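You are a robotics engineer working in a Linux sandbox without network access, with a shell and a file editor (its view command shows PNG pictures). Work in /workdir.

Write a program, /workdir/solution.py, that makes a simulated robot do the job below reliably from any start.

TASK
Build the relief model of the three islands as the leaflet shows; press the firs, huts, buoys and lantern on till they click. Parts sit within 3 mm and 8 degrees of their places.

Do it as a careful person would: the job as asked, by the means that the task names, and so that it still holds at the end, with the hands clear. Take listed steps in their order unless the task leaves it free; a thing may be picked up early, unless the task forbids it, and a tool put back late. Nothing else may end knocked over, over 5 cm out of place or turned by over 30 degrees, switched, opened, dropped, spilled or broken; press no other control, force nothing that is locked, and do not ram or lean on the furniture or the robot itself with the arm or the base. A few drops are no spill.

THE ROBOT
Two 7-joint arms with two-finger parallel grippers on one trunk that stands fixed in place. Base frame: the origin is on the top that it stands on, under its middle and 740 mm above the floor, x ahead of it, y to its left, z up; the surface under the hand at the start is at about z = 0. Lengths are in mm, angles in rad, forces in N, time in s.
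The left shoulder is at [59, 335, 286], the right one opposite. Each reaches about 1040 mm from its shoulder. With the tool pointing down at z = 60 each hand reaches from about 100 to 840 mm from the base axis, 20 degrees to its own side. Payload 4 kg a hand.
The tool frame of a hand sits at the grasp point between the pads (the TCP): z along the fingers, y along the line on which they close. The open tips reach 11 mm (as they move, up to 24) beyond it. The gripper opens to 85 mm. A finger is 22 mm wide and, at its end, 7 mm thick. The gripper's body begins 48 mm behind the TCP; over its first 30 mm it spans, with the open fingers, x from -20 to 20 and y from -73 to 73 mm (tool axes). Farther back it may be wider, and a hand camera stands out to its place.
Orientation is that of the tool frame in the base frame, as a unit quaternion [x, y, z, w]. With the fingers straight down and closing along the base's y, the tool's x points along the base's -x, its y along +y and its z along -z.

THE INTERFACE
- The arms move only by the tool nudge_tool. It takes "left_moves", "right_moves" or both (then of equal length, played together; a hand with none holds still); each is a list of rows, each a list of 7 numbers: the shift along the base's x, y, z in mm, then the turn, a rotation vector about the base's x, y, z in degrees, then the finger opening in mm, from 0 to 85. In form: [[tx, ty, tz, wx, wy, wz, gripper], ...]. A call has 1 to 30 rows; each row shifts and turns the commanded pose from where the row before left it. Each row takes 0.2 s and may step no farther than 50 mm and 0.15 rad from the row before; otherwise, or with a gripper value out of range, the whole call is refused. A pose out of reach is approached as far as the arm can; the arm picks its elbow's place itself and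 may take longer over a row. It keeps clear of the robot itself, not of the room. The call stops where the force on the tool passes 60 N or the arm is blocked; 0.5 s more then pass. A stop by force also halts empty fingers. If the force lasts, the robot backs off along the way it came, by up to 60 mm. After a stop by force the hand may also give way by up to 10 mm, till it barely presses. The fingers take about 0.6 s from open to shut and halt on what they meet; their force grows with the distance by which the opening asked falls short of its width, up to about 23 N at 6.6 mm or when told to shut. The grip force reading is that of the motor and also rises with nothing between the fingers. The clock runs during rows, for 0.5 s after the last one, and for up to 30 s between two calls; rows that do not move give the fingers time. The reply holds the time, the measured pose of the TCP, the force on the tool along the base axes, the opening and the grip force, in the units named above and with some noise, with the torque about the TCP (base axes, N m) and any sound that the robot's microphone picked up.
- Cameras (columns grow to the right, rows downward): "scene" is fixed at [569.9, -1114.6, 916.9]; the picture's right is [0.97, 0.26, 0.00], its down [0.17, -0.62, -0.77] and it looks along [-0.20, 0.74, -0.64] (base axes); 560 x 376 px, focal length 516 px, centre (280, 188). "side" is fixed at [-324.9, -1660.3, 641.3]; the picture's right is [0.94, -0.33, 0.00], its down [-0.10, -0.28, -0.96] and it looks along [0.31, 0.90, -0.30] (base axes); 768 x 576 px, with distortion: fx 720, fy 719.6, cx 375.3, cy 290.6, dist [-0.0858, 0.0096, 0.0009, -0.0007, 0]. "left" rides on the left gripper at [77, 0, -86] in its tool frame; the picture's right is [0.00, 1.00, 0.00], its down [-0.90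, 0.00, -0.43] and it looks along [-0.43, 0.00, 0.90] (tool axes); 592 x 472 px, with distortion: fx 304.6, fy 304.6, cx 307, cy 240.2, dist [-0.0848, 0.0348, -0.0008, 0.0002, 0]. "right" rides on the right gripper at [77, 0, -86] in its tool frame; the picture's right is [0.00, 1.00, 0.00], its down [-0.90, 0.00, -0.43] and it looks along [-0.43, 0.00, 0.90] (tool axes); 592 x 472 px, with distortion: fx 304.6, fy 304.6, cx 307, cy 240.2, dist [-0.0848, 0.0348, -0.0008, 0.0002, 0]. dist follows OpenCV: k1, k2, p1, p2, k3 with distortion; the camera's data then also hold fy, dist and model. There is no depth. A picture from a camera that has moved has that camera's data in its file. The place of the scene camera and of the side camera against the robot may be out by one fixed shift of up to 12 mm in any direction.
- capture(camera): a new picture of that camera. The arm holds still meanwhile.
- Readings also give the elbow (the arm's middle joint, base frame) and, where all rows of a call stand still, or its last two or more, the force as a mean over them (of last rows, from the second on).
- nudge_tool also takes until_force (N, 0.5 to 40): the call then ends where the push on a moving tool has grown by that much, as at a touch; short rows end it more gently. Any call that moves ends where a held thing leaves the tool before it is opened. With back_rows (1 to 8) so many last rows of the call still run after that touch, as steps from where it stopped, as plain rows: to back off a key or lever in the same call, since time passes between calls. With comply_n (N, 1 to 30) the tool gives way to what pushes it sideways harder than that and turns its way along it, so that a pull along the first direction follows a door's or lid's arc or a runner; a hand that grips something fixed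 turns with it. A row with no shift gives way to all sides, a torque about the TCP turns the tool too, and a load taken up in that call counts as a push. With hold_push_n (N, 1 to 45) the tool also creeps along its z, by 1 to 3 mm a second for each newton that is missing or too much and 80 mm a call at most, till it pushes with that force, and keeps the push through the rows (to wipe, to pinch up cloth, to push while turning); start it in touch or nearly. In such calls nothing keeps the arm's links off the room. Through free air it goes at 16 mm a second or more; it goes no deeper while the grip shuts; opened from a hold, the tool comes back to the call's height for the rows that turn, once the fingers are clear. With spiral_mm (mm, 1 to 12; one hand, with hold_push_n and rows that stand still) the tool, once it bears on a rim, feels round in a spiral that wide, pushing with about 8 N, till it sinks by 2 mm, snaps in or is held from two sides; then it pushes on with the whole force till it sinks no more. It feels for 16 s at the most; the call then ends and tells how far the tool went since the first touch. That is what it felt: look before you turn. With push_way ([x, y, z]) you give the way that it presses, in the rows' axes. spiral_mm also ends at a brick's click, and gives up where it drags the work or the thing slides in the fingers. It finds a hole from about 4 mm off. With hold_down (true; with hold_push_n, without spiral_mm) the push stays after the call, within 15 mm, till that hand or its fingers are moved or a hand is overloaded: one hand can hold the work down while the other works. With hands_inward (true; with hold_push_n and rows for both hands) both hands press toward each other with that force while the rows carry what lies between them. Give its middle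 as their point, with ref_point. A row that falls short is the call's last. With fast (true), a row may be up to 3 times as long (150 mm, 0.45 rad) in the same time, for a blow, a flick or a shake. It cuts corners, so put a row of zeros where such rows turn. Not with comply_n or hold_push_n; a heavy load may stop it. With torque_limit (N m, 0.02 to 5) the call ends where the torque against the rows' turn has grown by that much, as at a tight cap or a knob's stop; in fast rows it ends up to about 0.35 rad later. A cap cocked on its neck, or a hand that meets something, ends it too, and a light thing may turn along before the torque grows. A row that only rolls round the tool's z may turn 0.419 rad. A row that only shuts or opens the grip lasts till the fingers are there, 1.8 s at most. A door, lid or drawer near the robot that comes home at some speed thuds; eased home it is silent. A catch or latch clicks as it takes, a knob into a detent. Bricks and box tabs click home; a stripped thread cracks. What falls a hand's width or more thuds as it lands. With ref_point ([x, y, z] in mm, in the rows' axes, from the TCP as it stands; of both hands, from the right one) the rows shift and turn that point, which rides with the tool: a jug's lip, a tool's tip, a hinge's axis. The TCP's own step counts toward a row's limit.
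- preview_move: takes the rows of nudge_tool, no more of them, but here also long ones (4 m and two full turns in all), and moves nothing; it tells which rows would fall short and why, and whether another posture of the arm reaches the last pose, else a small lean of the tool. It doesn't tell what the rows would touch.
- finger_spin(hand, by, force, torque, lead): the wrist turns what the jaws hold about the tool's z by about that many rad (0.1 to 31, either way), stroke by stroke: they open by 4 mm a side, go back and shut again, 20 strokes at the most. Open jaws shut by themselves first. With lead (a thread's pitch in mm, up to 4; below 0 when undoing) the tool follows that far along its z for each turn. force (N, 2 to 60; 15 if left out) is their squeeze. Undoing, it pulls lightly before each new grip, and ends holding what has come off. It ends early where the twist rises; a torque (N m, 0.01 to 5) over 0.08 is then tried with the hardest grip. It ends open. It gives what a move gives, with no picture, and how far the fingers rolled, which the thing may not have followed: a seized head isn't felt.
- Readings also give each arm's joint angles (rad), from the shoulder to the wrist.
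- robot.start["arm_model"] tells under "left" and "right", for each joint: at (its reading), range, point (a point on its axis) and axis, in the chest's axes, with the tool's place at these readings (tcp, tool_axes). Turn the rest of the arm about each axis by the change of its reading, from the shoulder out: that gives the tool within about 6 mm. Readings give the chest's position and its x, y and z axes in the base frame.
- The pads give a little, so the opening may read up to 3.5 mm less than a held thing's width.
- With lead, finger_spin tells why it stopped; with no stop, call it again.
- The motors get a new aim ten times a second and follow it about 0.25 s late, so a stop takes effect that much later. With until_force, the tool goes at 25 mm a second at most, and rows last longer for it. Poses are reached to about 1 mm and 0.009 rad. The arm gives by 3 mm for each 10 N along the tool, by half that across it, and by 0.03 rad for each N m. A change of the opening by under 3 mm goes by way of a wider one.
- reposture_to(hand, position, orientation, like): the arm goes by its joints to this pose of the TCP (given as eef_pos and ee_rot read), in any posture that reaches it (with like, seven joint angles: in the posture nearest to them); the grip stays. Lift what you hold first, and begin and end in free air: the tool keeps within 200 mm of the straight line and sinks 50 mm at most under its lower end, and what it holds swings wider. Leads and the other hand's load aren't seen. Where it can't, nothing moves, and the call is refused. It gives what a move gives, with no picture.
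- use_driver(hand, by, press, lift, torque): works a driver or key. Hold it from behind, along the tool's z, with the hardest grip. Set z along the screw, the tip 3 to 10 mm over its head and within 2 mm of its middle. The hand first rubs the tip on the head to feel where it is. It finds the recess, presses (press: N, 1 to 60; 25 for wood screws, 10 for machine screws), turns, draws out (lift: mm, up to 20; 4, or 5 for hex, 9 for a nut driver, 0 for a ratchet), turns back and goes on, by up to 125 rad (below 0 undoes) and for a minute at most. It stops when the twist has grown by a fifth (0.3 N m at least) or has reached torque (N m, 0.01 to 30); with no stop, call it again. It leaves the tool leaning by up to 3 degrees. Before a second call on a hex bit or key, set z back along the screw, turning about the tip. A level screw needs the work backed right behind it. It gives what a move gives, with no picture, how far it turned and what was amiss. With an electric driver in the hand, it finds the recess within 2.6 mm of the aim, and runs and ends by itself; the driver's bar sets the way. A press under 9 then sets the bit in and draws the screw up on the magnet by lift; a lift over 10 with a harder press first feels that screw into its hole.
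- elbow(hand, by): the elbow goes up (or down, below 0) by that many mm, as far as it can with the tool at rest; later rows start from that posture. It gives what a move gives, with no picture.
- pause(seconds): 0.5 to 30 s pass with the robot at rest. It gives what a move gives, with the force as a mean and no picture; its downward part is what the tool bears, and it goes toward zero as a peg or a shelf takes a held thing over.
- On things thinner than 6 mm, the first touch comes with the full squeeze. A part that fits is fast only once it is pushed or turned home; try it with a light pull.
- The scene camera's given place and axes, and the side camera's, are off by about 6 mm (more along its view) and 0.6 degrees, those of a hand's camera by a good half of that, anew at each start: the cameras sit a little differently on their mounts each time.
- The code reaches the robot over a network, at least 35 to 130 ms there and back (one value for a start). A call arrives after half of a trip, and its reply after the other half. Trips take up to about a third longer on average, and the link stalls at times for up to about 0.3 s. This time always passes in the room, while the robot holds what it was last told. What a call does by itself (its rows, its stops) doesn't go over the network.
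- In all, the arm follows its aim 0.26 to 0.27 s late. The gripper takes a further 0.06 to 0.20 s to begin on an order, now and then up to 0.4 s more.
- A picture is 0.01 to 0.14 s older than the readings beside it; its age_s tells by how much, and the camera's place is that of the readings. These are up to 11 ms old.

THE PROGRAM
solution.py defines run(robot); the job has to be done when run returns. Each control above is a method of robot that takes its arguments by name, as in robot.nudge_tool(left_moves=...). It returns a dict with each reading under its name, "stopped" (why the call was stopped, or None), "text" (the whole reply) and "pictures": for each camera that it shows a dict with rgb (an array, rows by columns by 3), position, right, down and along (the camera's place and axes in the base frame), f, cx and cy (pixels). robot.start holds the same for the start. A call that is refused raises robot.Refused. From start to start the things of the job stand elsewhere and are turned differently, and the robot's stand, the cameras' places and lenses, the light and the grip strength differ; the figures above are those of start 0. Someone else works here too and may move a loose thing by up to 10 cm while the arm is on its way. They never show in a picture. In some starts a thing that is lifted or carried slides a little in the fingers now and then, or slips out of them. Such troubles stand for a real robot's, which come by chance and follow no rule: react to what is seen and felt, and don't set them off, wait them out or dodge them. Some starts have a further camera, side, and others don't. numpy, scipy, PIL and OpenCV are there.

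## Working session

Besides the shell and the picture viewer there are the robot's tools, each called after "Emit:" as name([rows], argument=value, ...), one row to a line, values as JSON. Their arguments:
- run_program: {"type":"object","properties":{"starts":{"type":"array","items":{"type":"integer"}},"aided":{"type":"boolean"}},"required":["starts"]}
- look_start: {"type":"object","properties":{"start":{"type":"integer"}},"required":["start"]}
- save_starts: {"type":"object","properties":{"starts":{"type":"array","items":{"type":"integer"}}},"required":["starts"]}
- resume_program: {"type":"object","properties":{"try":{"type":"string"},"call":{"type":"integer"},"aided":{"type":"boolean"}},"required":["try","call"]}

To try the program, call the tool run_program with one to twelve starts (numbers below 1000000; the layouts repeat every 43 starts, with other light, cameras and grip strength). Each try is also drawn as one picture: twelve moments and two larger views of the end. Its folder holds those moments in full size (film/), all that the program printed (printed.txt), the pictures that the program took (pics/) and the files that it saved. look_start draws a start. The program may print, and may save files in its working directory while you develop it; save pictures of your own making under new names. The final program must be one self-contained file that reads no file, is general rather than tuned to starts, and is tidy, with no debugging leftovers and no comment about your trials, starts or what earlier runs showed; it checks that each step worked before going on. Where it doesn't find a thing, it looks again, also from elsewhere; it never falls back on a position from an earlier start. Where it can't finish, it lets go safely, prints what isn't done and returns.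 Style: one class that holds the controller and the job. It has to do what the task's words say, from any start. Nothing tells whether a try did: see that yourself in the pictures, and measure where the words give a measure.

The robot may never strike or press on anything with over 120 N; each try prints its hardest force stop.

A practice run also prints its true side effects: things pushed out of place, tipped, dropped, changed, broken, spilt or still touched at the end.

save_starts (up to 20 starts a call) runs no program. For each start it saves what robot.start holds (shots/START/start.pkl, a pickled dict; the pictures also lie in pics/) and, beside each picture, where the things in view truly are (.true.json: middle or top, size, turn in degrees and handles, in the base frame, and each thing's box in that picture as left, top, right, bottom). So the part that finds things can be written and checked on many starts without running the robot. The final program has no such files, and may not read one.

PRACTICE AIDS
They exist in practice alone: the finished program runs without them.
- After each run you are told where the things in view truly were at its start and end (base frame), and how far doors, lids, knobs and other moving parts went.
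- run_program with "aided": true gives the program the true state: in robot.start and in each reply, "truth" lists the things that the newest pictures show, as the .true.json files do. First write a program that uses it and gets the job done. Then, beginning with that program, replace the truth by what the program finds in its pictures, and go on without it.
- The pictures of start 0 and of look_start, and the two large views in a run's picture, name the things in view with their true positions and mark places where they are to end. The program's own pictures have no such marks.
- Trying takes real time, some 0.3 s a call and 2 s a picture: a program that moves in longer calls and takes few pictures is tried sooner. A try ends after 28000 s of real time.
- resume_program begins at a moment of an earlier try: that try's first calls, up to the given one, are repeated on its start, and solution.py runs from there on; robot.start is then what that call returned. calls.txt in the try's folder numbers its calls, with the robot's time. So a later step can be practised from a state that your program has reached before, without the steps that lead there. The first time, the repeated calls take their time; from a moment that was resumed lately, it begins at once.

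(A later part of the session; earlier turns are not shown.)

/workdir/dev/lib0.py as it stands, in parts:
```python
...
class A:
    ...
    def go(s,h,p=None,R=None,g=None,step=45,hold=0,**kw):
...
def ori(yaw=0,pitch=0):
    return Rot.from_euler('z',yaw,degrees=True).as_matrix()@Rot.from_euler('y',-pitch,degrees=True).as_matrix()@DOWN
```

View /workdir/view/a.png

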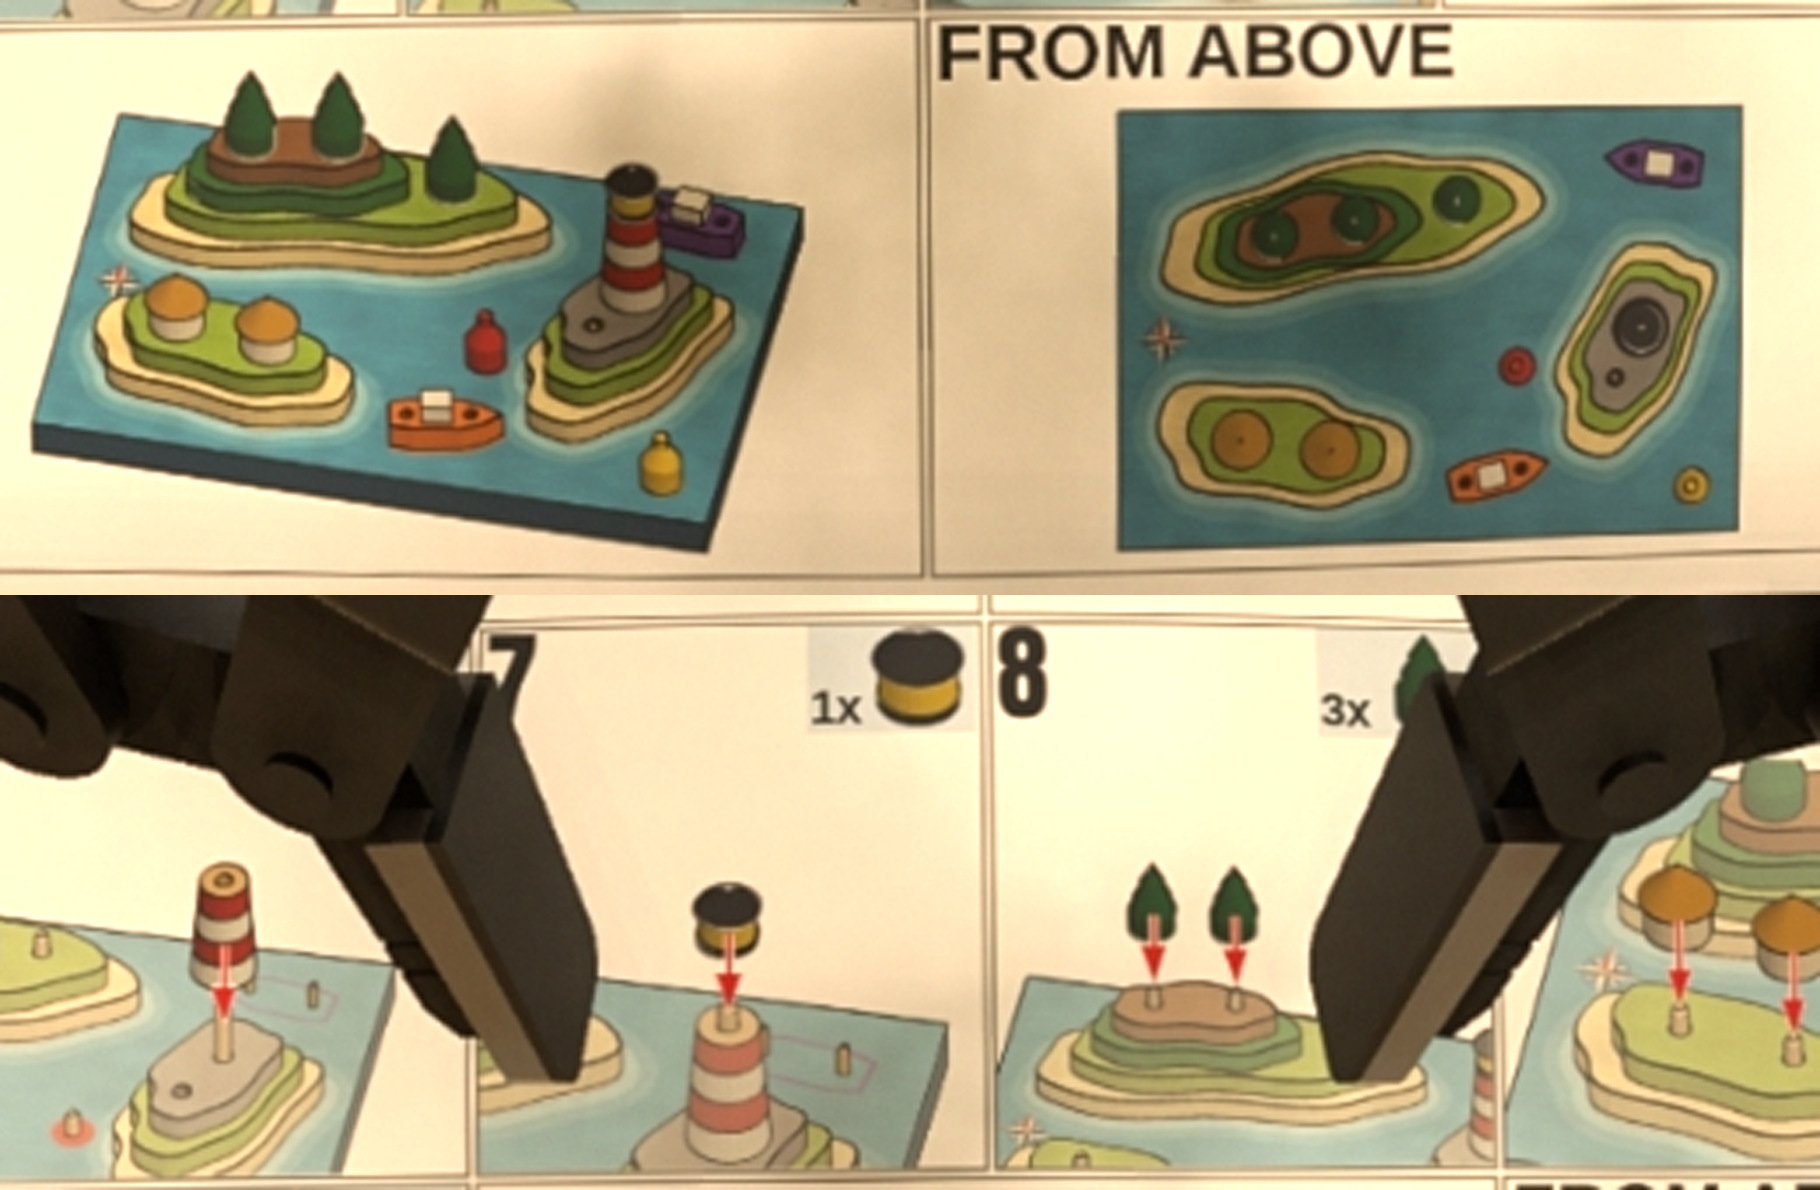

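View /workdir/view/b.png

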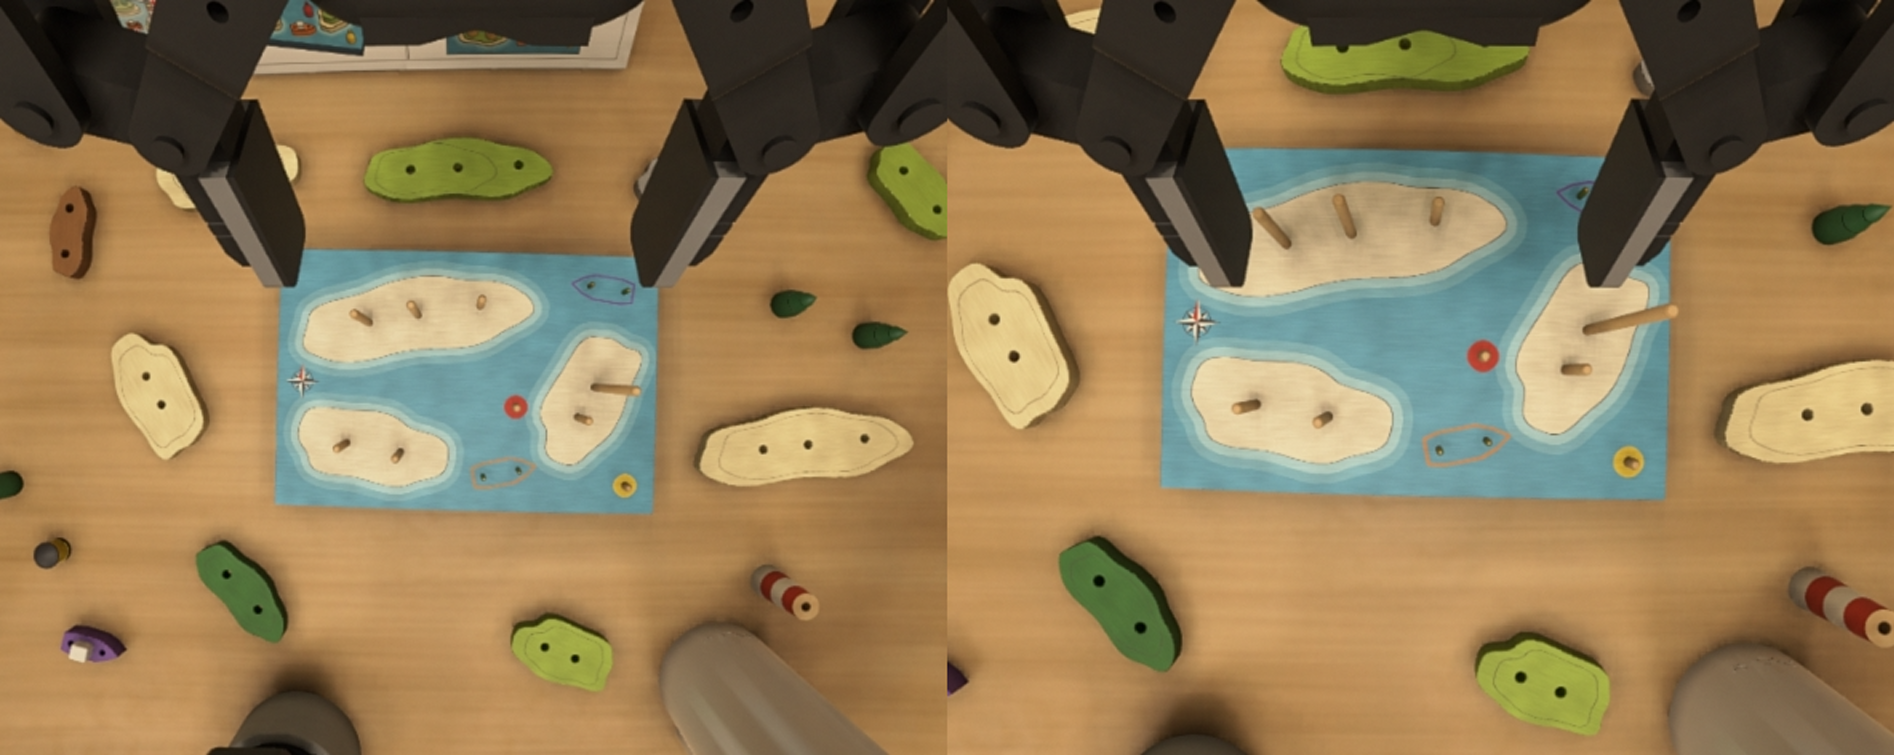

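```bash
cd /workdir; cat > solution.py <<'EOF'
import sys,os,time,pickle
sys.path.insert(0,'/workdir/dev')
from lib0 import *
def run(robot):
    a=A(robot); shots=[]
    def T(f,**k):
        t=time.time()
        try: r=f(**k)
        except robot.Refused as e: print('REFUSED',e); return
        print('  took %.2f'%(time.time()-t)); return r
    r=a.go('left',[350,520,350])
    r=a.go('right',[330,-130,260])
    for i in range(4):
        r=robot.pause(seconds=0.5); print(r['clock'],r['right_eef_pos'],r['right_ee_rot'])
    print(r['text']); print([k for k in r])
    r=T(robot.preview_move,right_moves=[[0,0,0,0,0,100,85],[0,0,0,0,0,100,85]]); print({k:v for k,v in r.items()})
    r=T(robot.preview_move,right_moves=[[0,0,0,0,0,-100,85],[0,0,0,0,0,-100,85]]); print(r['text'])
    r=T(robot.preview_move,right_moves=[[-192,-240,0,0,0,0,85],[0,0,-220,0,0,0,85]]); print(r['text'])
    r=T(robot.preview_move,right_moves=[[48,-1030,0,0,0,0,85],[0,0,-240,0,0,0,85]]); print(r['text'])
    def view(c,yaw,pitch,dist):
        R=ori(yaw,pitch); al=R@np.array([-0.43,0,0.9]); dn=R@np.array([-0.9,0,-0.43])
        cam=np.array(c)-dist*(al-0.25*dn)
        a.go('right',cam-R@np.array([77,0,-86.]),R,hold=5)
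        r=robot.capture(camera='right'); r2=robot.pause(seconds=0.5)
        shots.append((r['pictures']['right'],{k:v for k,v in r2.items() if k!='pictures'},a.last))
        print('   ',r2['right_eef_pos'],r2['right_joint angles'])
        return r
    c=[295,-132,12]
    r=view(c,0,-10,330); print({k:v for k,v in r.items() if k not in('pictures','truth')})
    view(c,0,15,300); view(c,0,-30,270)
    for yaw in (45,90,135):
        view(c,yaw,-10,300); view(c,yaw,15,280)
    view(c,90,-30,260)
    view(c,20,0,260)
    for yaw in (-30,-90):
        view(c,yaw,-10,300); view(c,yaw,15,280)
    pickle.dump(shots,open('shots.pkl','wb'))
EOF
```

```text
(no output)
```

Emit:
run_program(starts=[0])

```text
start 0: the program ran to its end; ended at 70 s after 55 calls; force stops 0; side effects: none; picture: runs/005_start0/film.png
truly, at the start (base frame, mm): blue sea board middle [295.0, -132.0, 52.0], turned -91.0 degrees; long sand layer middle [247.0, -394.0, 6.0], turned -85.0 degrees; long meadow layer middle [457.0, -125.0, 6.0], turned -87.0 degrees; long forest layer middle [133.0, 38.0, 6.0], turned -138.0 degrees; long hilltop layer middle [412.0, 180.0, 6.0], turned -4.0 degrees; round sand layer middle [286.0, 107.0, 6.0], turned -150.0 degrees; round meadow layer middle [88.0, -206.0, 6.0], turned -112.0 degrees; round rock layer middle [451.0, -293.0, 6.0], turned -77.0 degrees; oval sand layer middle [456.0, 53.0, 6.0], turned -84.0 degrees; oval meadow layer middle [446.0, -487.0, 6.0], turned -140.0 degrees; lighthouse tower middle [138.0, -370.0, 22.0], turned -104.0 degrees; orange model boat middle [306.0, 299.0, 10.0], turned 165.0 degrees; purple model boat middle [86.0, 160.0, 10.0], turned -105.0 degrees; model fir middle [332.0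, -450.0, 19.0], turned -133.0 degrees; model fir middle [211.0, 235.0, 19.0], turned -165.0 degrees; model fir middle [355.0, -382.0, 19.0], turned 135.0 degrees
truly, at the end (base frame, mm): blue sea board middle [295.0, -132.0, 52.0], turned -91.0 degrees; long sand layer middle [247.0, -394.0, 6.0], turned -85.0 degrees; long meadow layer middle [457.0, -125.0, 6.0], turned -87.0 degrees; long forest layer middle [133.0, 38.0, 6.0], turned -138.0 degrees; long hilltop layer middle [412.0, 180.0, 6.0], turned -4.0 degrees; round sand layer middle [286.0, 107.0, 6.0], turned -150.0 degrees; round meadow layer middle [88.0, -206.0, 6.0], turned -112.0 degrees; round rock layer middle [451.0, -293.0, 6.0], turned -77.0 degrees; oval sand layer middle [456.0, 53.0, 6.0], turned -84.0 degrees; oval meadow layer middle [446.0, -487.0, 6.0], turned -140.0 degrees; lighthouse tower middle [138.0, -370.0, 22.0], turned -104.0 degrees; orange model boat middle [306.0, 299.0, 10.0], turned 165.0 degrees; purple model boat middle [86.0, 160.0, 10.0], turned -105.0 degrees; model fir middle [332.0, -450.0, 19.0], turned -133.0 degrees; model fir middle [211.0, 235.0, 19.0], turned -165.0 degrees; model fir middle [355.0, -382.0, 19.0], turned 135.0 degrees
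001, 0.966, 0.0, -0.259] None 19.7 [0.4, -0.3, 0.1] 85.2
    [406.4, -133.2, 162.2] [0.019, 0.82, -0.653, 1.422, 0.171, 1.478, 2.484]
right to [332.3 -94.7 222.3] got [331.1, -93.6, 222.7] [-0.381, 0.92, -0.035, -0.082] None 24.0 [0.3, -0.4, -0.4] 85.2
    [331.1, -93.6, 222.7] [0.098, 0.503, -0.923, 1.723, 0.374, 1.304, 2.8]
right to [ 272.5 -154.5  206.5] got [273.6, -155.6, 207.1] [-0.382, 0.915, 0.048, 0.119] None 28.6 [0.1, 0.7, 0.5] 85.2
    [273.5, -155.6, 207.1] [-1.203, 0.229, -1.986, 2.337, 0.337, 0.663, 2.923]
right to [295.  -79.2 222.3] got [294.8, -79.7, 223.8] [-0.703, 0.706, -0.062, -0.062] None 33.1 [-1.0, -0.1, 0.4] 85.2
    [294.8, -79.7, 223.8] [0.049, 0.709, -1.424, 1.808, 0.714, 1.471, 3.046]
right to [ 295.  -163.8  206.5] got [292.3, -164.5, 207.2] [-0.7, 0.702, 0.092, 0.092] None 36.7 [0.1, 0.2, 0.6] 85.2
    [292.3, -164.5, 207.2] [-0.621, 1.059, -2.04, 2.225, 0.935, 1.328, 2.972]
right to [257.7 -94.7 222.3] got [256.0, -95.1, 223.4] [0.92, -0.382, 0.081, 0.033] None 41.0 [-0.1, -0.3, 0.5] 85.2
    [256.0, -95.1, 223.4] [0.244, 1.234, -2.108, 2.011, 1.002, 2.046, 3.058]
right to [ 317.5 -154.5  206.5] got [258.9, -99.3, 222.0] [0.921, -0.382, 0.068, 0.027] None 43.2 [0.0, -0.3, -0.7] 85.2
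    [258.9, -99.2, 222.1] [0.222, 1.258, -2.138, 2.021, 1.004, 2.051, 3.063]
right to [295.  -23.5 152.5] got [237.3, 22.6, 170.7] [0.657, -0.62, 0.307, 0.3] None 46.8 [0.4, 0.2, 0.7] 85.2
    [237.6, 22.4, 170.7] [0.981, 1.087, -0.742, 1.126, 0.625, 2.054, 3.061]
right to [ 317.3 -123.9  187.9] got [260.9, -76.4, 206.8] [-0.193, 0.965, -0.043, -0.175] None 51.7 [-0.1, -0.3, 0.2] 85.2
    [260.9, -76.4, 206.8] [0.302, 0.501, -0.698, 1.747, 0.133, 1.318, 2.494]
right to [ 340.7 -158.4  222.3] got [285.6, -110.6, 240.4] [0.228, 0.937, 0.059, -0.257] None 55.9 [-0.2, 0.2, -0.3] 85.2
    [285.6, -110.6, 240.4] [-0.037, 0.389, -0.564, 1.827, -0.244, 1.295, 2.243]
right to [ 267.4 -116.1  206.5] got [211.1, -68.2, 223.7] [0.241, 0.969, -0.001, -0.051] None 59.6 [0.6, -0.9, 0.3] 85.2
    [211.2, -68.2, 223.7] [0.449, 0.154, -0.562, 2.018, -0.017, 1.026, 1.658]
right to [ 295.  -184.8  222.3] got [239.8, -138.8, 242.0] [0.667, 0.697, 0.18, -0.192] None 64.4 [0.2, 0.7, -0.4] 85.2
    [239.8, -138.8, 242.0] [-0.009, -0.131, -0.161, 2.365, -0.684, 0.972, 1.881]
right to [ 295.  -100.2  206.5] got [238.6, -55.4, 228.1] [0.693, 0.719, 0.026, -0.044] None 68.6 [-0.1, 0.2, -0.2] 85.2
    [238.6, -55.4, 228.1] [0.353, 0.141, -0.627, 2.021, 0.005, 0.939, 0.634]
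```

```bash
cd /workdir; d=$(ls -d runs/* | tail -1); echo $d; head -c 9000 $d/printed.txt
```

```text
runs/005_start0
left to [350. 520. 350.] got [347.7, 519.4, 351.4] [0.001, 1.0, 0.0, 0.0] None 3.7 [0.3, 0.1, -0.4] 85.4
right to [ 330. -130.  260.] got [327.7, -126.2, 259.3] [0.0, 1.0, 0.0, 0.002] None 5.1 [0.1, -0.1, -0.1] 85.2
6.2 [328.4, -126.2, 259.2] [0.001, 1.0, 0.001, 0.0]
7.3 [328.4, -126.2, 259.3] [0.001, 1.0, 0.001, 0.001]
8.4 [328.4, -126.2, 259.2] [0.001, 1.0, 0.001, 0.001]
9.5 [328.4, -126.2, 259.3] [0.001, 1.0, 0.001, 0.001]
clock: 9.5
left_eef_pos: [347.7, 519.4, 351.4]
left_ee_rot: [0.001, 1.0, 0.0, 0.0]
left_ft_force: [-0.8, -0.3, -0.6]
left_mean force: [-0.05, -0.05, 0.1]
left_moment: [0.01, -0.02, -0.02]
left_width: 85.4
left_grip_force: 0.1
left_joint angles: [-1.593, 0.651, -1.792, 1.607, 0.637, 1.676, 2.967]
left_elbow: [39.8, 580.5, 624.2]
right_eef_pos: [328.4, -126.2, 259.3]
right_ee_rot: [0.001, 1.0, 0.001, 0.001]
right_ft_force: [-0.7, -0.7, 0.7]
right_mean force: [-0.17, -0.06, -0.24]
right_moment: [0.01, 0.02, -0.01]
right_width: 85.2
right_grip_force: 0.0
right_joint angles: [0.007, 0.187, -0.745, 1.869, 0.14, 1.136, 2.339]
right_elbow: [134.1, -338.0, 701.0]
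chest position: [-0.0, -0.1, 285.7]
chest axes: [[1.0, 0.0, 0.0], [0.0, 1.0, 0.0], [0.0, 0.0, 1.0]]
['stopped', 'text', 'clock', 'left_eef_pos', 'left_ee_rot', 'left_ft_force', 'left_mean force', 'left_moment', 'left_width', 'left_grip_force', 'left_joint angles', 'left_elbow', 'right_eef_pos', 'right_ee_rot', 'right_ft_force', 'right_mean force', 'right_moment', 'right_width', 'right_grip_force', 'right_joint angles', 'right_elbow', 'chest position', 'chest axes', 'pictures']
  took 0.61
{'stopped': None, 'text': 'right hand would fall short: row 2 (row 2: joint 6, 7 at its end (1 is at the shoulder); short by 1.0 mm and 1.536 rad; another posture of the arm reaches the last pose)', 'right hand would fall short': 'row 2 (row 2: joint 6, 7 at its end (1 is at the shoulder); short by 1.0 mm and 1.536 rad; another posture of the arm reaches the last pose)', 'pictures': {}}
  took 0.19
every row is in reach
  took 0.57
right hand would fall short: row 1, 2 (row 1: the arm would meet the robot's body; short by 51.0 mm and 0.0 rad; no clear posture reaches the last pose from here; it does with the tool turned by [0.367, 0.367, 0.0] rad about the base axes)
  took 0.75
right hand would fall short: row 1, 2 (row 1: joint 6, 7 at its end (1 is at the shoulder); short by 454.0 mm and 0.0 rad; no clear posture reaches the last pose from here)
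right to [ 347.  -132.   253.1] got [345.9, -130.4, 253.1] [0.0, 0.996, 0.0, -0.088] None 12.0 [1.0, 0.0, 0.8] 85.2
    [345.9, -130.4, 253.1] [-0.01, 0.349, -0.721, 1.728, 0.12, 1.286, 2.403]
{'stopped': None, 'text': 'taken', 'taken': ''}
right to [ 254.  -132.   224.9] got [253.5, -132.7, 222.7] [-0.002, 0.991, -0.001, 0.131] None 15.7 [0.0, 0.4, 0.5] 85.2
    [253.5, -132.7, 222.7] [0.119, -0.07, -0.857, 2.241, 0.229, 0.812, 2.021]
right to [ 406.8 -132.   162.3] got [406.5, -133.2, 162.2] [-0.001, 0.966, 0.0, -0.259] None 19.7 [0.4, -0.3, 0.1] 85.2
    [406.4, -133.2, 162.2] [0.019, 0.82, -0.653, 1.422, 0.171, 1.478, 2.484]
right to [332.3 -94.7 222.3] got [331.1, -93.6, 222.7] [-0.381, 0.92, -0.035, -0.082] None 24.0 [0.3, -0.4, -0.4] 85.2
    [331.1, -93.6, 222.7] [0.098, 0.503, -0.923, 1.723, 0.374, 1.304, 2.8]
right to [ 272.5 -154.5  206.5] got [273.6, -155.6, 207.1] [-0.382, 0.915, 0.048, 0.119] None 28.6 [0.1, 0.7, 0.5] 85.2
    [273.5, -155.6, 207.1] [-1.203, 0.229, -1.986, 2.337, 0.337, 0.663, 2.923]
right to [295.  -79.2 222.3] got [294.8, -79.7, 223.8] [-0.703, 0.706, -0.062, -0.062] None 33.1 [-1.0, -0.1, 0.4] 85.2
    [294.8, -79.7, 223.8] [0.049, 0.709, -1.424, 1.808, 0.714, 1.471, 3.046]
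right to [ 295.  -163.8  206.5] got [292.3, -164.5, 207.2] [-0.7, 0.702, 0.092, 0.092] None 36.7 [0.1, 0.2, 0.6] 85.2
    [292.3, -164.5, 207.2] [-0.621, 1.059, -2.04, 2.225, 0.935, 1.328, 2.972]
right to [257.7 -94.7 222.3] got [256.0, -95.1, 223.4] [0.92, -0.382, 0.081, 0.033] None 41.0 [-0.1, -0.3, 0.5] 85.2
    [256.0, -95.1, 223.4] [0.244, 1.234, -2.108, 2.011, 1.002, 2.046, 3.058]
right to [ 317.5 -154.5  206.5] got [258.9, -99.3, 222.0] [0.921, -0.382, 0.068, 0.027] None 43.2 [0.0, -0.3, -0.7] 85.2
    [258.9, -99.2, 222.1] [0.222, 1.258, -2.138, 2.021, 1.004, 2.051, 3.063]
right to [295.  -23.5 152.5] got [237.3, 22.6, 170.7] [0.657, -0.62, 0.307, 0.3] None 46.8 [0.4, 0.2, 0.7] 85.2
    [237.6, 22.4, 170.7] [0.981, 1.087, -0.742, 1.126, 0.625, 2.054, 3.061]
right to [ 317.3 -123.9  187.9] got [260.9, -76.4, 206.8] [-0.193, 0.965, -0.043, -0.175] None 51.7 [-0.1, -0.3, 0.2] 85.2
    [260.9, -76.4, 206.8] [0.302, 0.501, -0.698, 1.747, 0.133, 1.318, 2.494]
right to [ 340.7 -158.4  222.3] got [285.6, -110.6, 240.4] [0.228, 0.937, 0.059, -0.257] None 55.9 [-0.2, 0.2, -0.3] 85.2
    [285.6, -110.6, 240.4] [-0.037, 0.389, -0.564, 1.827, -0.244, 1.295, 2.243]
right to [ 267.4 -116.1  206.5] got [211.1, -68.2, 223.7] [0.241, 0.969, -0.001, -0.051] None 59.6 [0.6, -0.9, 0.3] 85.2
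    [211.2, -68.2, 223.7] [0.449, 0.154, -0.562, 2.018, -0.017, 1.026, 1.658]
right to [ 295.  -184.8  222.3] got [239.8, -138.8, 242.0] [0.667, 0.697, 0.18, -0.192] None 64.4 [0.2, 0.7, -0.4] 85.2
    [239.8, -138.8, 242.0] [-0.009, -0.131, -0.161, 2.365, -0.684, 0.972, 1.881]
right to [ 295.  -100.2  206.5] got [238.6, -55.4, 228.1] [0.693, 0.719, 0.026, -0.044] None 68.6 [-0.1, 0.2, -0.2] 85.2
    [238.6, -55.4, 228.1] [0.353, 0.141, -0.627, 2.021, 0.005, 0.939, 0.634]
```

```bash
cd /workdir; cat > dev/k1.py <<'EOF'
import pickle,numpy as np
from scipy.spatial.transform import Rotation as Rot
np.set_printoptions(precision=3,suppress=True,linewidth=150)
def fk(m,q):
    R=np.eye(3);t=np.zeros(3); pts=[];axs=[]
    for i in range(7):
        p=np.array(m['point'][i]);a=np.array(m['axis'][i]);a=a/np.linalg.norm(a)
        pts.append(R@p+t);axs.append(R@a)
        Ri=Rot.from_rotvec(a*(q[i]-m['at'][i])).as_matrix()
        t=t+R@(p-Ri@p);R=R@Ri
    return R@np.array(m['tcp'])+t,R@np.array(m['tool_axes']).T,np.array(pts),np.array(axs)
if __name__=='__main__':
  for s in (0,1,7,12):
    d=pickle.load(open(f'shots/{s}/start.pkl','rb'))
    for h in('left','right'):
        p,R,pts,axs=fk(d['arm_model'][h],np.zeros(7))
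        print(s,h,p,R.round(2).tolist())
        if s==0: print(np.hstack([pts,axs]))
  d=pickle.load(open(f'shots/0/start.pkl','rb'))
  for pic,r,_ in pickle.load(open('runs/005_start0/shots.pkl','rb')):
    p,R,_,_=fk(d['arm_model']['right'],r['right_joint angles'])
    Rt=Rot.from_quat(r['right_ee_rot']).as_matrix()
    C=np.array([pic['right'],pic['down'],pic['along']]).T
    print(p+[0,0,285.8]-r['right_eef_pos'],Rot.from_matrix(R@Rt.T).as_rotvec()*1000,Rt.T@(pic['position']-r['right_eef_pos']),(Rt.T@C)[:,2].round(4)*1000,pic['age_s'])
EOF
python3 dev/k1.py
```

```text
0 left [  59.841  328.664 1044.718] [[-1.0, -0.0, -0.0], [0.0, -1.0, -0.0], [-0.0, -0.0, 1.0]]
[[  60.     330.    -128.3      0.       0.      -1.   ]
 [  59.966  335.36     0.       0.       1.       0.   ]
 [  59.996  341.742  210.385   -0.      -0.       1.   ]
 [  59.921  335.391  420.832    0.       1.      -0.   ]
 [  59.944  329.034  629.28    -0.      -0.       1.   ]
 [  59.861  328.797  735.218    0.       1.       0.   ]
 [  59.838  328.652  902.718   -0.      -0.       1.   ]]
0 right [  60.011 -328.739 1044.61 ] [[-1.0, -0.0, -0.0], [0.0, -1.0, -0.0], [-0.0, -0.0, 1.0]]
[[  60.    -330.    -128.3      0.       0.       1.   ]
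 [  60.038 -335.4      0.       0.       1.       0.   ]
 [  59.969 -341.757  210.355   -0.       0.      -1.   ]
 [  60.025 -335.358  420.781    0.       1.       0.   ]
 [  60.02  -329.     629.24    -0.      -0.      -1.   ]
 [  60.081 -328.817  735.11     0.       1.       0.   ]
 [  60.055 -328.691  902.51     0.       0.      -1.   ]]
1 left [  60.084  328.724 1044.69 ] [[-1.0, -0.0, 0.0], [0.0, -1.0, -0.0], [0.0, -0.0, 1.0]]
1 right [  59.865 -328.65  1044.691] [[-1.0, -0.0, -0.0], [0.0, -1.0, -0.0], [-0.0, -0.0, 1.0]]
7 left [  60.02   328.621 1044.604] [[-1.0, 0.0, 0.0], [-0.0, -1.0, -0.0], [0.0, -0.0, 1.0]]
7 right [  59.97  -328.757 1044.666] [[-1.0, -0.0, -0.0], [0.0, -1.0, -0.0], [-0.0, -0.0, 1.0]]
12 left [  59.978  328.691 1044.602] [[-1.0, 0.0, 0.0], [-0.0, -1.0, 0.0], [0.0, 0.0, 1.0]]
12 right [  60.209 -328.667 1044.743] [[-1.0, 0.0, 0.0], [-0.0, -1.0, 0.0], [0.0, 0.0, 1.0]]
[0.009 0.142 0.291] [ 0.073 -0.325 -1.066] [ 77.709   0.1   -86.718] [-431.3   -1.4  902.3] 0.026
[-0.426  0.16  -0.259] [ 0.198 -0.416  0.722] [ 77.134   0.399 -87.033] [-432.     0.5  901.8] 0.034
[-0.345  0.308 -0.213] [2.258 0.615 2.789] [ 77.525   0.205 -86.406] [-431.7    0.   902. ] 0.031
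[ 0.155  0.084 -0.117] [ 1.169 -0.656  1.627] [ 77.275   0.024 -86.956] [-431.6   -0.9  902.1] 0.052
[0.246 0.559 0.334] [ 2.029 -1.106 -1.774] [ 76.841   0.713 -87.155] [-431.5   -1.6  902.1] 0.028
[-0.248 -0.092 -0.307] [-1.293  0.689  0.74 ] [ 76.561   0.441 -87.152] [-428.4   -2.2  903.5] 0.037
[0.105 0.083 0.293] [ 0.43  -0.55   1.383] [ 76.475   0.654 -86.875] [-430.8    0.2  902.4] 0.046
[ 0.417 -0.311  0.138] [ 1.489 -0.962  1.532] [ 76.506   0.283 -87.   ] [-430.1   -0.6  902.8] 0.023
[-0.16   0.293 -0.069] [-0.453  1.055  0.587] [ 76.201   0.089 -86.995] [-429.4    1.6  903.2] 0.043
[-0.004 -0.078  0.486] [ 1.047 -0.616 -0.732] [ 77.198   0.689 -86.998] [-429.8   -1.   902.9] 0.044
[0.59  0.104 0.312] [-0.272 -1.291 -1.818] [ 77.522   0.539 -87.01 ] [-431.1   -2.8  902.3] 0.048
[ 0.172 -0.419 -0.219] [-0.638 -0.069 -1.165] [ 77.675   0.135 -86.751] [-431.3    0.   902.2] 0.026
[-0.409 -0.088 -0.063] [ 1.285 -0.493  1.693] [ 77.541  -0.296 -87.217] [-431.3    1.2  902.1] 0.044
[0.006 0.094 0.074] [-1.566 -1.289  2.288] [ 77.682  -0.454 -86.657] [-432.     1.8  901.9] 0.051
[-0.715  0.591 -0.127] [ 1.18  -0.228  1.544] [ 77.315  -0.728 -86.958] [-430.5    2.5  902.6] 0.025
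```

```bash
cd /workdir; cat > dev/cam.py <<'EOF'
import pickle,numpy as np,cv2
from scipy.spatial.transform import Rotation as Rot
np.set_printoptions(precision=3,suppress=True,linewidth=150)
def orth(M):
    u,_,v=np.linalg.svd(M); return u@v
class Cam:
    def __init__(s,pic,corr=None):
        s.pic=pic; s.rgb=pic['rgb']; s.R=orth(np.array([pic['right'],pic['down'],pic['along']]).T); s.t=np.array(pic['position'],float)
        s.f=np.array([pic['f'],pic.get('fy',pic['f'])]); s.c=np.array([pic['cx'],pic['cy']],float); s.k=np.array(pic.get('dist',[0]*5),float)
        if corr is not None:
            s.t=s.t+s.R@corr[:3]; s.R=s.R@Rot.from_rotvec(np.array(corr[3:6])*1e-3).as_matrix()
            if len(corr)>6:
                s.f=s.f*(1+corr[6]*1e-3); s.c=s.c+corr[7:9]
            if len(corr)>9: s.k=s.k+np.array([corr[9],corr[10],0,0,0])*1e-3
    def dist(s,x,y):
        k1,k2,p1,p2,k3=s.k; r=x*x+y*y; g=1+r*(k1+r*(k2+r*k3))
        return x*g+2*p1*x*y+p2*(r+2*x*x), y*g+p1*(r+2*y*y)+2*p2*x*y
    def proj(s,P):
        Q=(np.asarray(P,float)-s.t)@s.R; z=np.maximum(Q[...,2],1e-3)
        x,y=s.dist(np.clip(Q[...,0]/z,-3,3),np.clip(Q[...,1]/z,-3,3))
        return np.stack([x,y],-1)*s.f+s.c
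    def ray(s,uv):
        d=(np.asarray(uv,float)-s.c)/s.f; x,y=d[...,0].copy(),d[...,1].copy()
        for _ in range(12):
            a,b=s.dist(x,y); x+=d[...,0]-a; y+=d[...,1]-b
        return np.stack([x,y,np.ones_like(x)],-1)@s.R.T
    def hit(s,uv,z):
        r=s.ray(uv); return s.t+r*((z-s.t[2])/r[...,2:])
    def rect(s,o,yaw,z,w,h,res,img=None):
        u=(np.arange(int(w*res))+.5)/res-w/2; v=h/2-(np.arange(int(h*res))+.5)/res
        U,V=np.meshgrid(u,v); c,n=np.cos(yaw),np.sin(yaw)
        P=np.stack([o[0]+c*U-n*V,o[1]+n*U+c*V,np.full_like(U,z)],-1)
        m=s.proj(P).astype(np.float32)
        return cv2.remap(s.rgb if img is None else img,m[...,0],m[...,1],cv2.INTER_CUBIC)
def grid(ims,n):
    ims=list(ims)
    while len(ims)%n: ims.append(np.zeros_like(ims[0]))
    return np.vstack([np.hstack(ims[i:i+n]) for i in range(0,len(ims),n)])
def save(name,im): cv2.imwrite('/workdir/view/'+name+'.png',im[...,::-1] if im.ndim==3 else im)
EOF
cd dev; python3 -c "
from cam import *
S=pickle.load(open('../runs/005_start0/shots.pkl','rb'))
save('a',grid([Cam(p).rect((295,-132),np.radians(-91),12,310,220,1.5) for p,_,_ in S],4))
"
```

```text
(no output)
```

View /workdir/view/a.png

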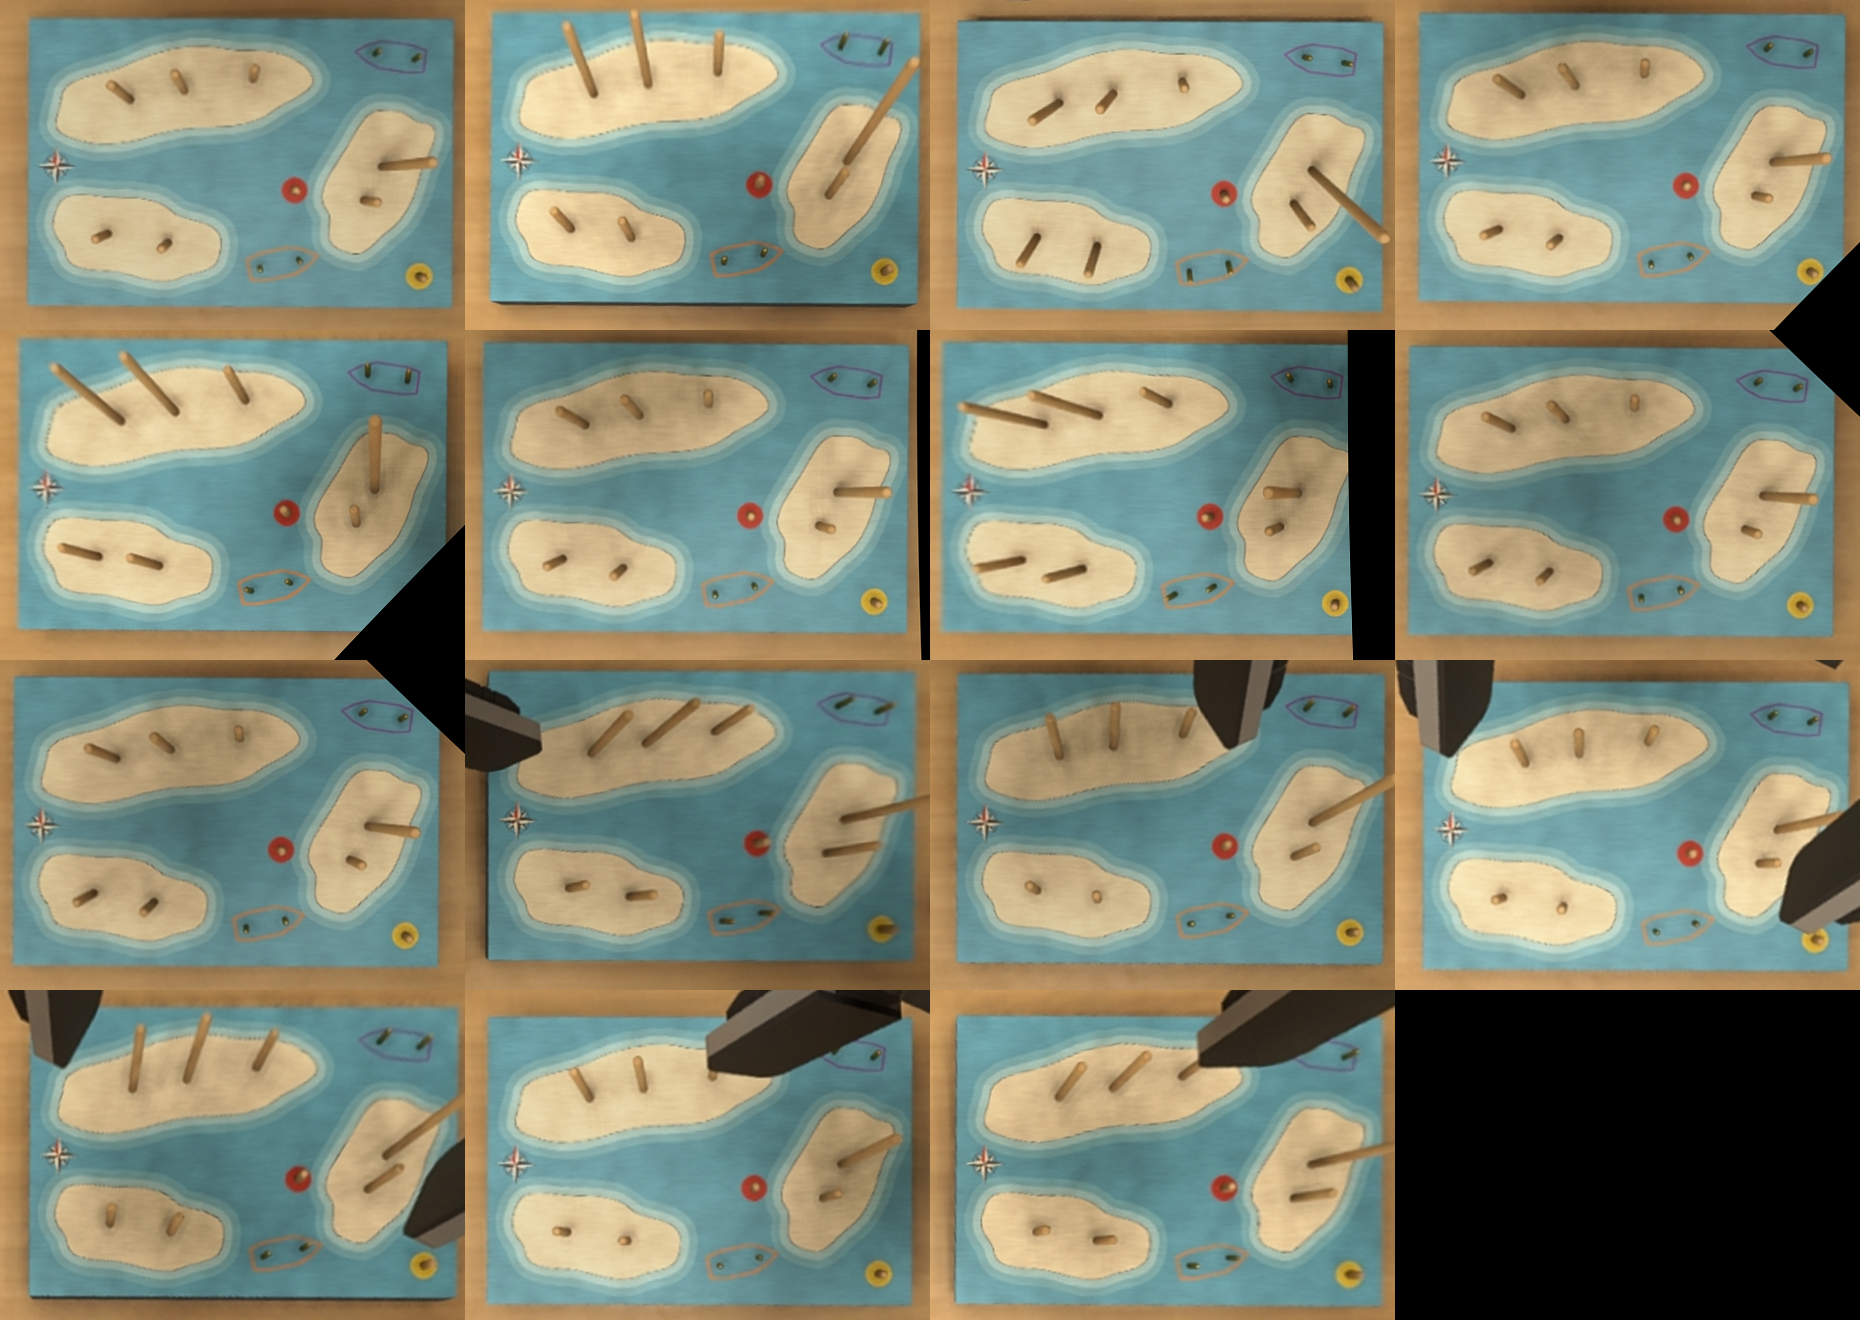

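```bash
cd /workdir/dev; cat > ba1.py <<'EOF'
from cam import *
from scipy.optimize import least_squares
S=pickle.load(open('../runs/005_start0/shots.pkl','rb'))
res=2.;W,H=310,220
def feat(im):
    f=im.astype(np.float32); s=f.sum(2)+20
    return (f[...,2]-f[...,0])/s
def b2w(uv,o=(295,-132),yaw=np.radians(-91),z=12):
    x=(uv[...,0]+.5)/res-W/2;y=H/2-(uv[...,1]+.5)/res;c,n=np.cos(yaw),np.sin(yaw)
    return np.stack([o[0]+c*x-n*y,o[1]+n*x+c*y,z+0*x],-1)
cams=[Cam(p) for p,_,_ in S]
ims=[c.rect((295,-132),np.radians(-91),12,W,H,res) for c in cams]
F=[feat(i) for i in ims]
M=[cv2.erode((i.astype(int).sum(2)>200).astype(np.uint8),np.ones((9,9))) for i in ims]
ref=F[0]
for it in range(2):
    Hs=[];al=[]
    for f,m in zip(F,M):
        A=np.eye(3,dtype=np.float32)
        _,A=cv2.findTransformECC(cv2.GaussianBlur(ref,(0,0),6),cv2.GaussianBlur(f,(0,0),6),A,cv2.MOTION_HOMOGRAPHY,(3,60,1e-6),m,1)
        cc,A=cv2.findTransformECC(ref,f,A,cv2.MOTION_HOMOGRAPHY,(3,100,1e-7),m,3)
        Hs.append(A); g=cv2.warpPerspective(f,A,f.shape[::-1],flags=cv2.INTER_LINEAR|cv2.WARP_INVERSE_MAP)
        al.append(g)
    ref=np.median(al,0).astype(np.float32)
G=np.array([[x,y] for x in (80,310,540) for y in (70,220,370)],float)
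obs=[c.proj(b2w(cv2.perspectiveTransform(G[None],A.astype(float))[0])) for c,A in zip(cams,Hs)]
P0=b2w(G)
def run(n,name):
    def fun(x):
        P=np.c_[x[n+1:].reshape(-1,2),np.full(9,x[n])]
        return np.concatenate([(Cam(p,x[:n]).proj(P)-o).ravel() for (p,_,_),o in zip(S,obs)])
    r=least_squares(fun,np.r_[np.zeros(n),12,P0[:,:2].ravel()],loss='soft_l1',f_scale=.3)
    print(name,r.x[:n+1],'rms',np.sqrt((r.fun**2).mean()),np.sqrt((r.fun.reshape(15,-1)**2).mean(1)).round(2)); return r
run(6,'6');run(9,'9');r=run(11,'11')
print(r.fun.reshape(15,9,2).mean(1).T)
EOF
python3 ba1.py
```

```text
6 [ 2.261 -0.117 -2.281  2.064  7.014  0.072 19.003] rms 0.1996841702458674 [0.19 0.16 0.19 0.22 0.19 0.13 0.4  0.1  0.16 0.18 0.19 0.13 0.19 0.11 0.26]
9 [ 2.027 -0.705 -2.761  3.337  4.974  0.492  2.291 -0.862 -0.969 18.97 ] rms 0.1855074259949624 [0.11 0.18 0.17 0.22 0.29 0.12 0.27 0.1  0.16 0.19 0.19 0.12 0.19 0.07 0.25]
11 [ 2.022 -0.764 -3.063  3.896  5.073  0.554  3.148 -0.834 -1.202 -0.846  5.002 18.971] rms 0.18312367620206751 [0.11 0.18 0.18 0.22 0.25 0.12 0.28 0.09 0.16 0.2  0.19 0.12 0.19 0.07 0.25]
[[ 0.052 -0.188  0.075  0.297 -0.104  0.115 -0.213 -0.058 -0.185  0.122  0.206 -0.061 -0.153 -0.006  0.112]
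 [ 0.138 -0.022 -0.109 -0.004  0.085 -0.082 -0.09   0.004 -0.022  0.053  0.115 -0.146 -0.172  0.082  0.262]]
```

```bash
cd /workdir; cat > dev/lib1.py <<'EOF'
import numpy as np, time, os, pickle
from scipy.spatial.transform import Rotation as Rot
np.set_printoptions(precision=2,suppress=True,linewidth=170)
DOWN=np.array([[-1,0,0],[0,1,0],[0,0,-1.]])
def ori(yaw=0,pitch=0):
    return Rot.from_euler('z',yaw,degrees=True).as_matrix()@Rot.from_euler('y',-pitch,degrees=True).as_matrix()@DOWN
def rv(R): return Rot.from_matrix(R).as_rotvec()
def fk(m,q):
    R=np.eye(3);t=np.array([0,0,285.8]); pts=[];axs=[]
    for i in range(7):
        p=np.array(m['point'][i]);a=np.array(m['axis'][i]);a=a/np.linalg.norm(a)
        pts.append(R@p+t);axs.append(R@a)
        Ri=Rot.from_rotvec(a*(q[i]-m['at'][i])).as_matrix()
        t=t+R@(p-Ri@p);R=R@Ri
    return R@np.array(m['tcp'])+t,R@np.array(m['tool_axes']).T,np.array(pts),np.array(axs)
def ik(m,h,p,R):
    best=None; lo,hi=np.array(m['range']).T
    sg=1 if h=='left' else -1
    d=np.array(p[:2])-[60,330*sg]; az=np.arctan2(d[1],d[0])
    for q7 in (-2,0,2):
        q=np.array([-sg*az,.5,0,1.6,0,1.1,q7])
        for it in range(60):
            P,RR,pts,ax=fk(m,q); e=np.r_[(p-P)/300,rv(R@RR.T)]
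            J=np.vstack([np.cross(ax,P-pts).T/300,ax.T])
            Ji=J.T@np.linalg.inv(J@J.T+1e-4*np.eye(6))
            dq=Ji@e+(np.eye(7)-Ji@J)@np.array([0,0,-.3*q[2],0,-.3*q[4],0,0])*(it<45)
            q=np.clip(q+dq*min(1,.5/np.abs(dq).max()),lo+.1,hi-.1)
        if np.abs(e).max()<1e-3:
            c=q[2]**2+q[4]**2+.05*q[6]**2
            if best is None or c<best[0]: best=(c,q)
    return None if best is None else best[1]
class A:
    def __init__(s,robot):
        s.r=robot; s.last=robot.start; s.m=robot.start['arm_model']; s.p={};s.R={}; s.shots=[]
        for h in('left','right'): s.p[h],s.R[h]=s.pose(h)
        s.g={h:85 for h in('left','right')}
    def pose(s,h): return np.array(s.last[h+'_eef_pos'],float),Rot.from_quat(s.last[h+'_ee_rot']).as_matrix()
    def rep(s,h,tag=''):
        P,R=s.pose(h); L=s.last
        print(tag,h[0],'%.1f'%L['clock'],'at',P,'err',P-s.p[h],rv(R@s.R[h].T)*1000,'F',L.get(h+'_mean force',L[h+'_ft_force']),'M',L[h+'_moment'],'w',L[h+'_width'],L[h+'_grip_force'],L['stopped'] or '',*[l for l in L['text'].split('\n') if not l.startswith(('left_','right_','chest','clock','left joints','right joints'))])
    def go(s,h,p=None,R=None,g=None,step=45,hold=0,quiet=False,**kw):
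        p=s.p[h] if p is None else np.array(p,float); R=s.R[h] if R is None else R
        g=s.g[h] if g is None else g
        d=p-s.p[h]; w=rv(R@s.R[h].T)
        n=int(max(1,np.ceil(np.linalg.norm(d)/step),np.ceil(np.linalg.norm(w)/0.14)))
        rows=[list(d/n)+list(np.degrees(w/n))+[g]]*n+[[0]*6+[g]]*hold
        while rows:
            s.last=s.r.nudge_tool(**{h+'_moves':[[float(v) for v in r] for r in rows[:30]]},**kw); rows=rows[30:]
        s.p[h]=p;s.R[h]=R;s.g[h]=g
        if not quiet: s.rep(h)
        return s.last
    def jump(s,h,p,R):
        p=np.array(p,float); q=ik(s.m[h],h,p,R)
        if q is None: print('no ik',p); return False
        t=time.time(); c=s.last['clock']
        try: s.last=s.r.reposture_to(hand=h,position=p.tolist(),orientation=Rot.from_matrix(R).as_quat().tolist(),like=q.tolist())
        except s.r.Refused as e: print('REFUSED',p,e); return False
        s.p[h]=p;s.R[h]=R
        s.rep(h,'jump %.1fs real %.1f dq %.2f'%(s.last['clock']-c,time.time()-t,np.abs(q-s.last[h+'_joint angles']).max())); return True
    def snap(s,h,tag=''):
        r=s.r.capture(camera=h); pic=r['pictures'][h]; s.shots.append(dict(pic=pic,hand=h,tag=tag,read={k:v for k,v in s.last.items() if k not in('pictures','truth')},truth=r.get('truth'))); return pic
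    def dump(s): pickle.dump(s.shots,open('shots.pkl','wb'))
EOF
cat > solution.py <<'EOF'
import sys
sys.path.insert(0,'/workdir/dev')
from lib1 import *
def run(robot):
    a=A(robot)
    a.jump('left',[350,620,350],ori(0))
    h='right'
    for p,yaw in (([400,50,330],0),([400,-250,330],0),([400,-550,330],0),([380,-550,330],-120),([380,-150,330],170)):
        a.jump(h,p,ori(yaw,-10)); a.go(h,hold=2); a.snap(h)
    a.jump(h,[330,-130,200],ori(0))
    for i in range(3):
        P,R=a.pose(h); a.go(h,a.p[h]+np.array([330,-130,200])-P,hold=2)
    print('small steps')
    for d in ([.3,0,0],)*4+([-.3,0,0],)*5+([0,.3,0],)*4+([0,-.3,0],)*5:
        a.go(h,a.p[h]+d,hold=1)
    print('down')
    for i in range(4): a.go(h,a.p[h]+[0,0,-12],step=4,hold=1)
    a.go(h,a.p[h]+[0,0,48],step=10,hold=1)
    a.go(h,a.p[h]+[0,0,-48],step=10,hold=1)
    a.go(h,a.p[h]+[0,0,48],step=48,hold=1)
    for g in (60,40,20,0): a.go(h,g=g,hold=3); a.snap(h,'grip')
    a.dump()
EOF
```

```text
(no output)
```

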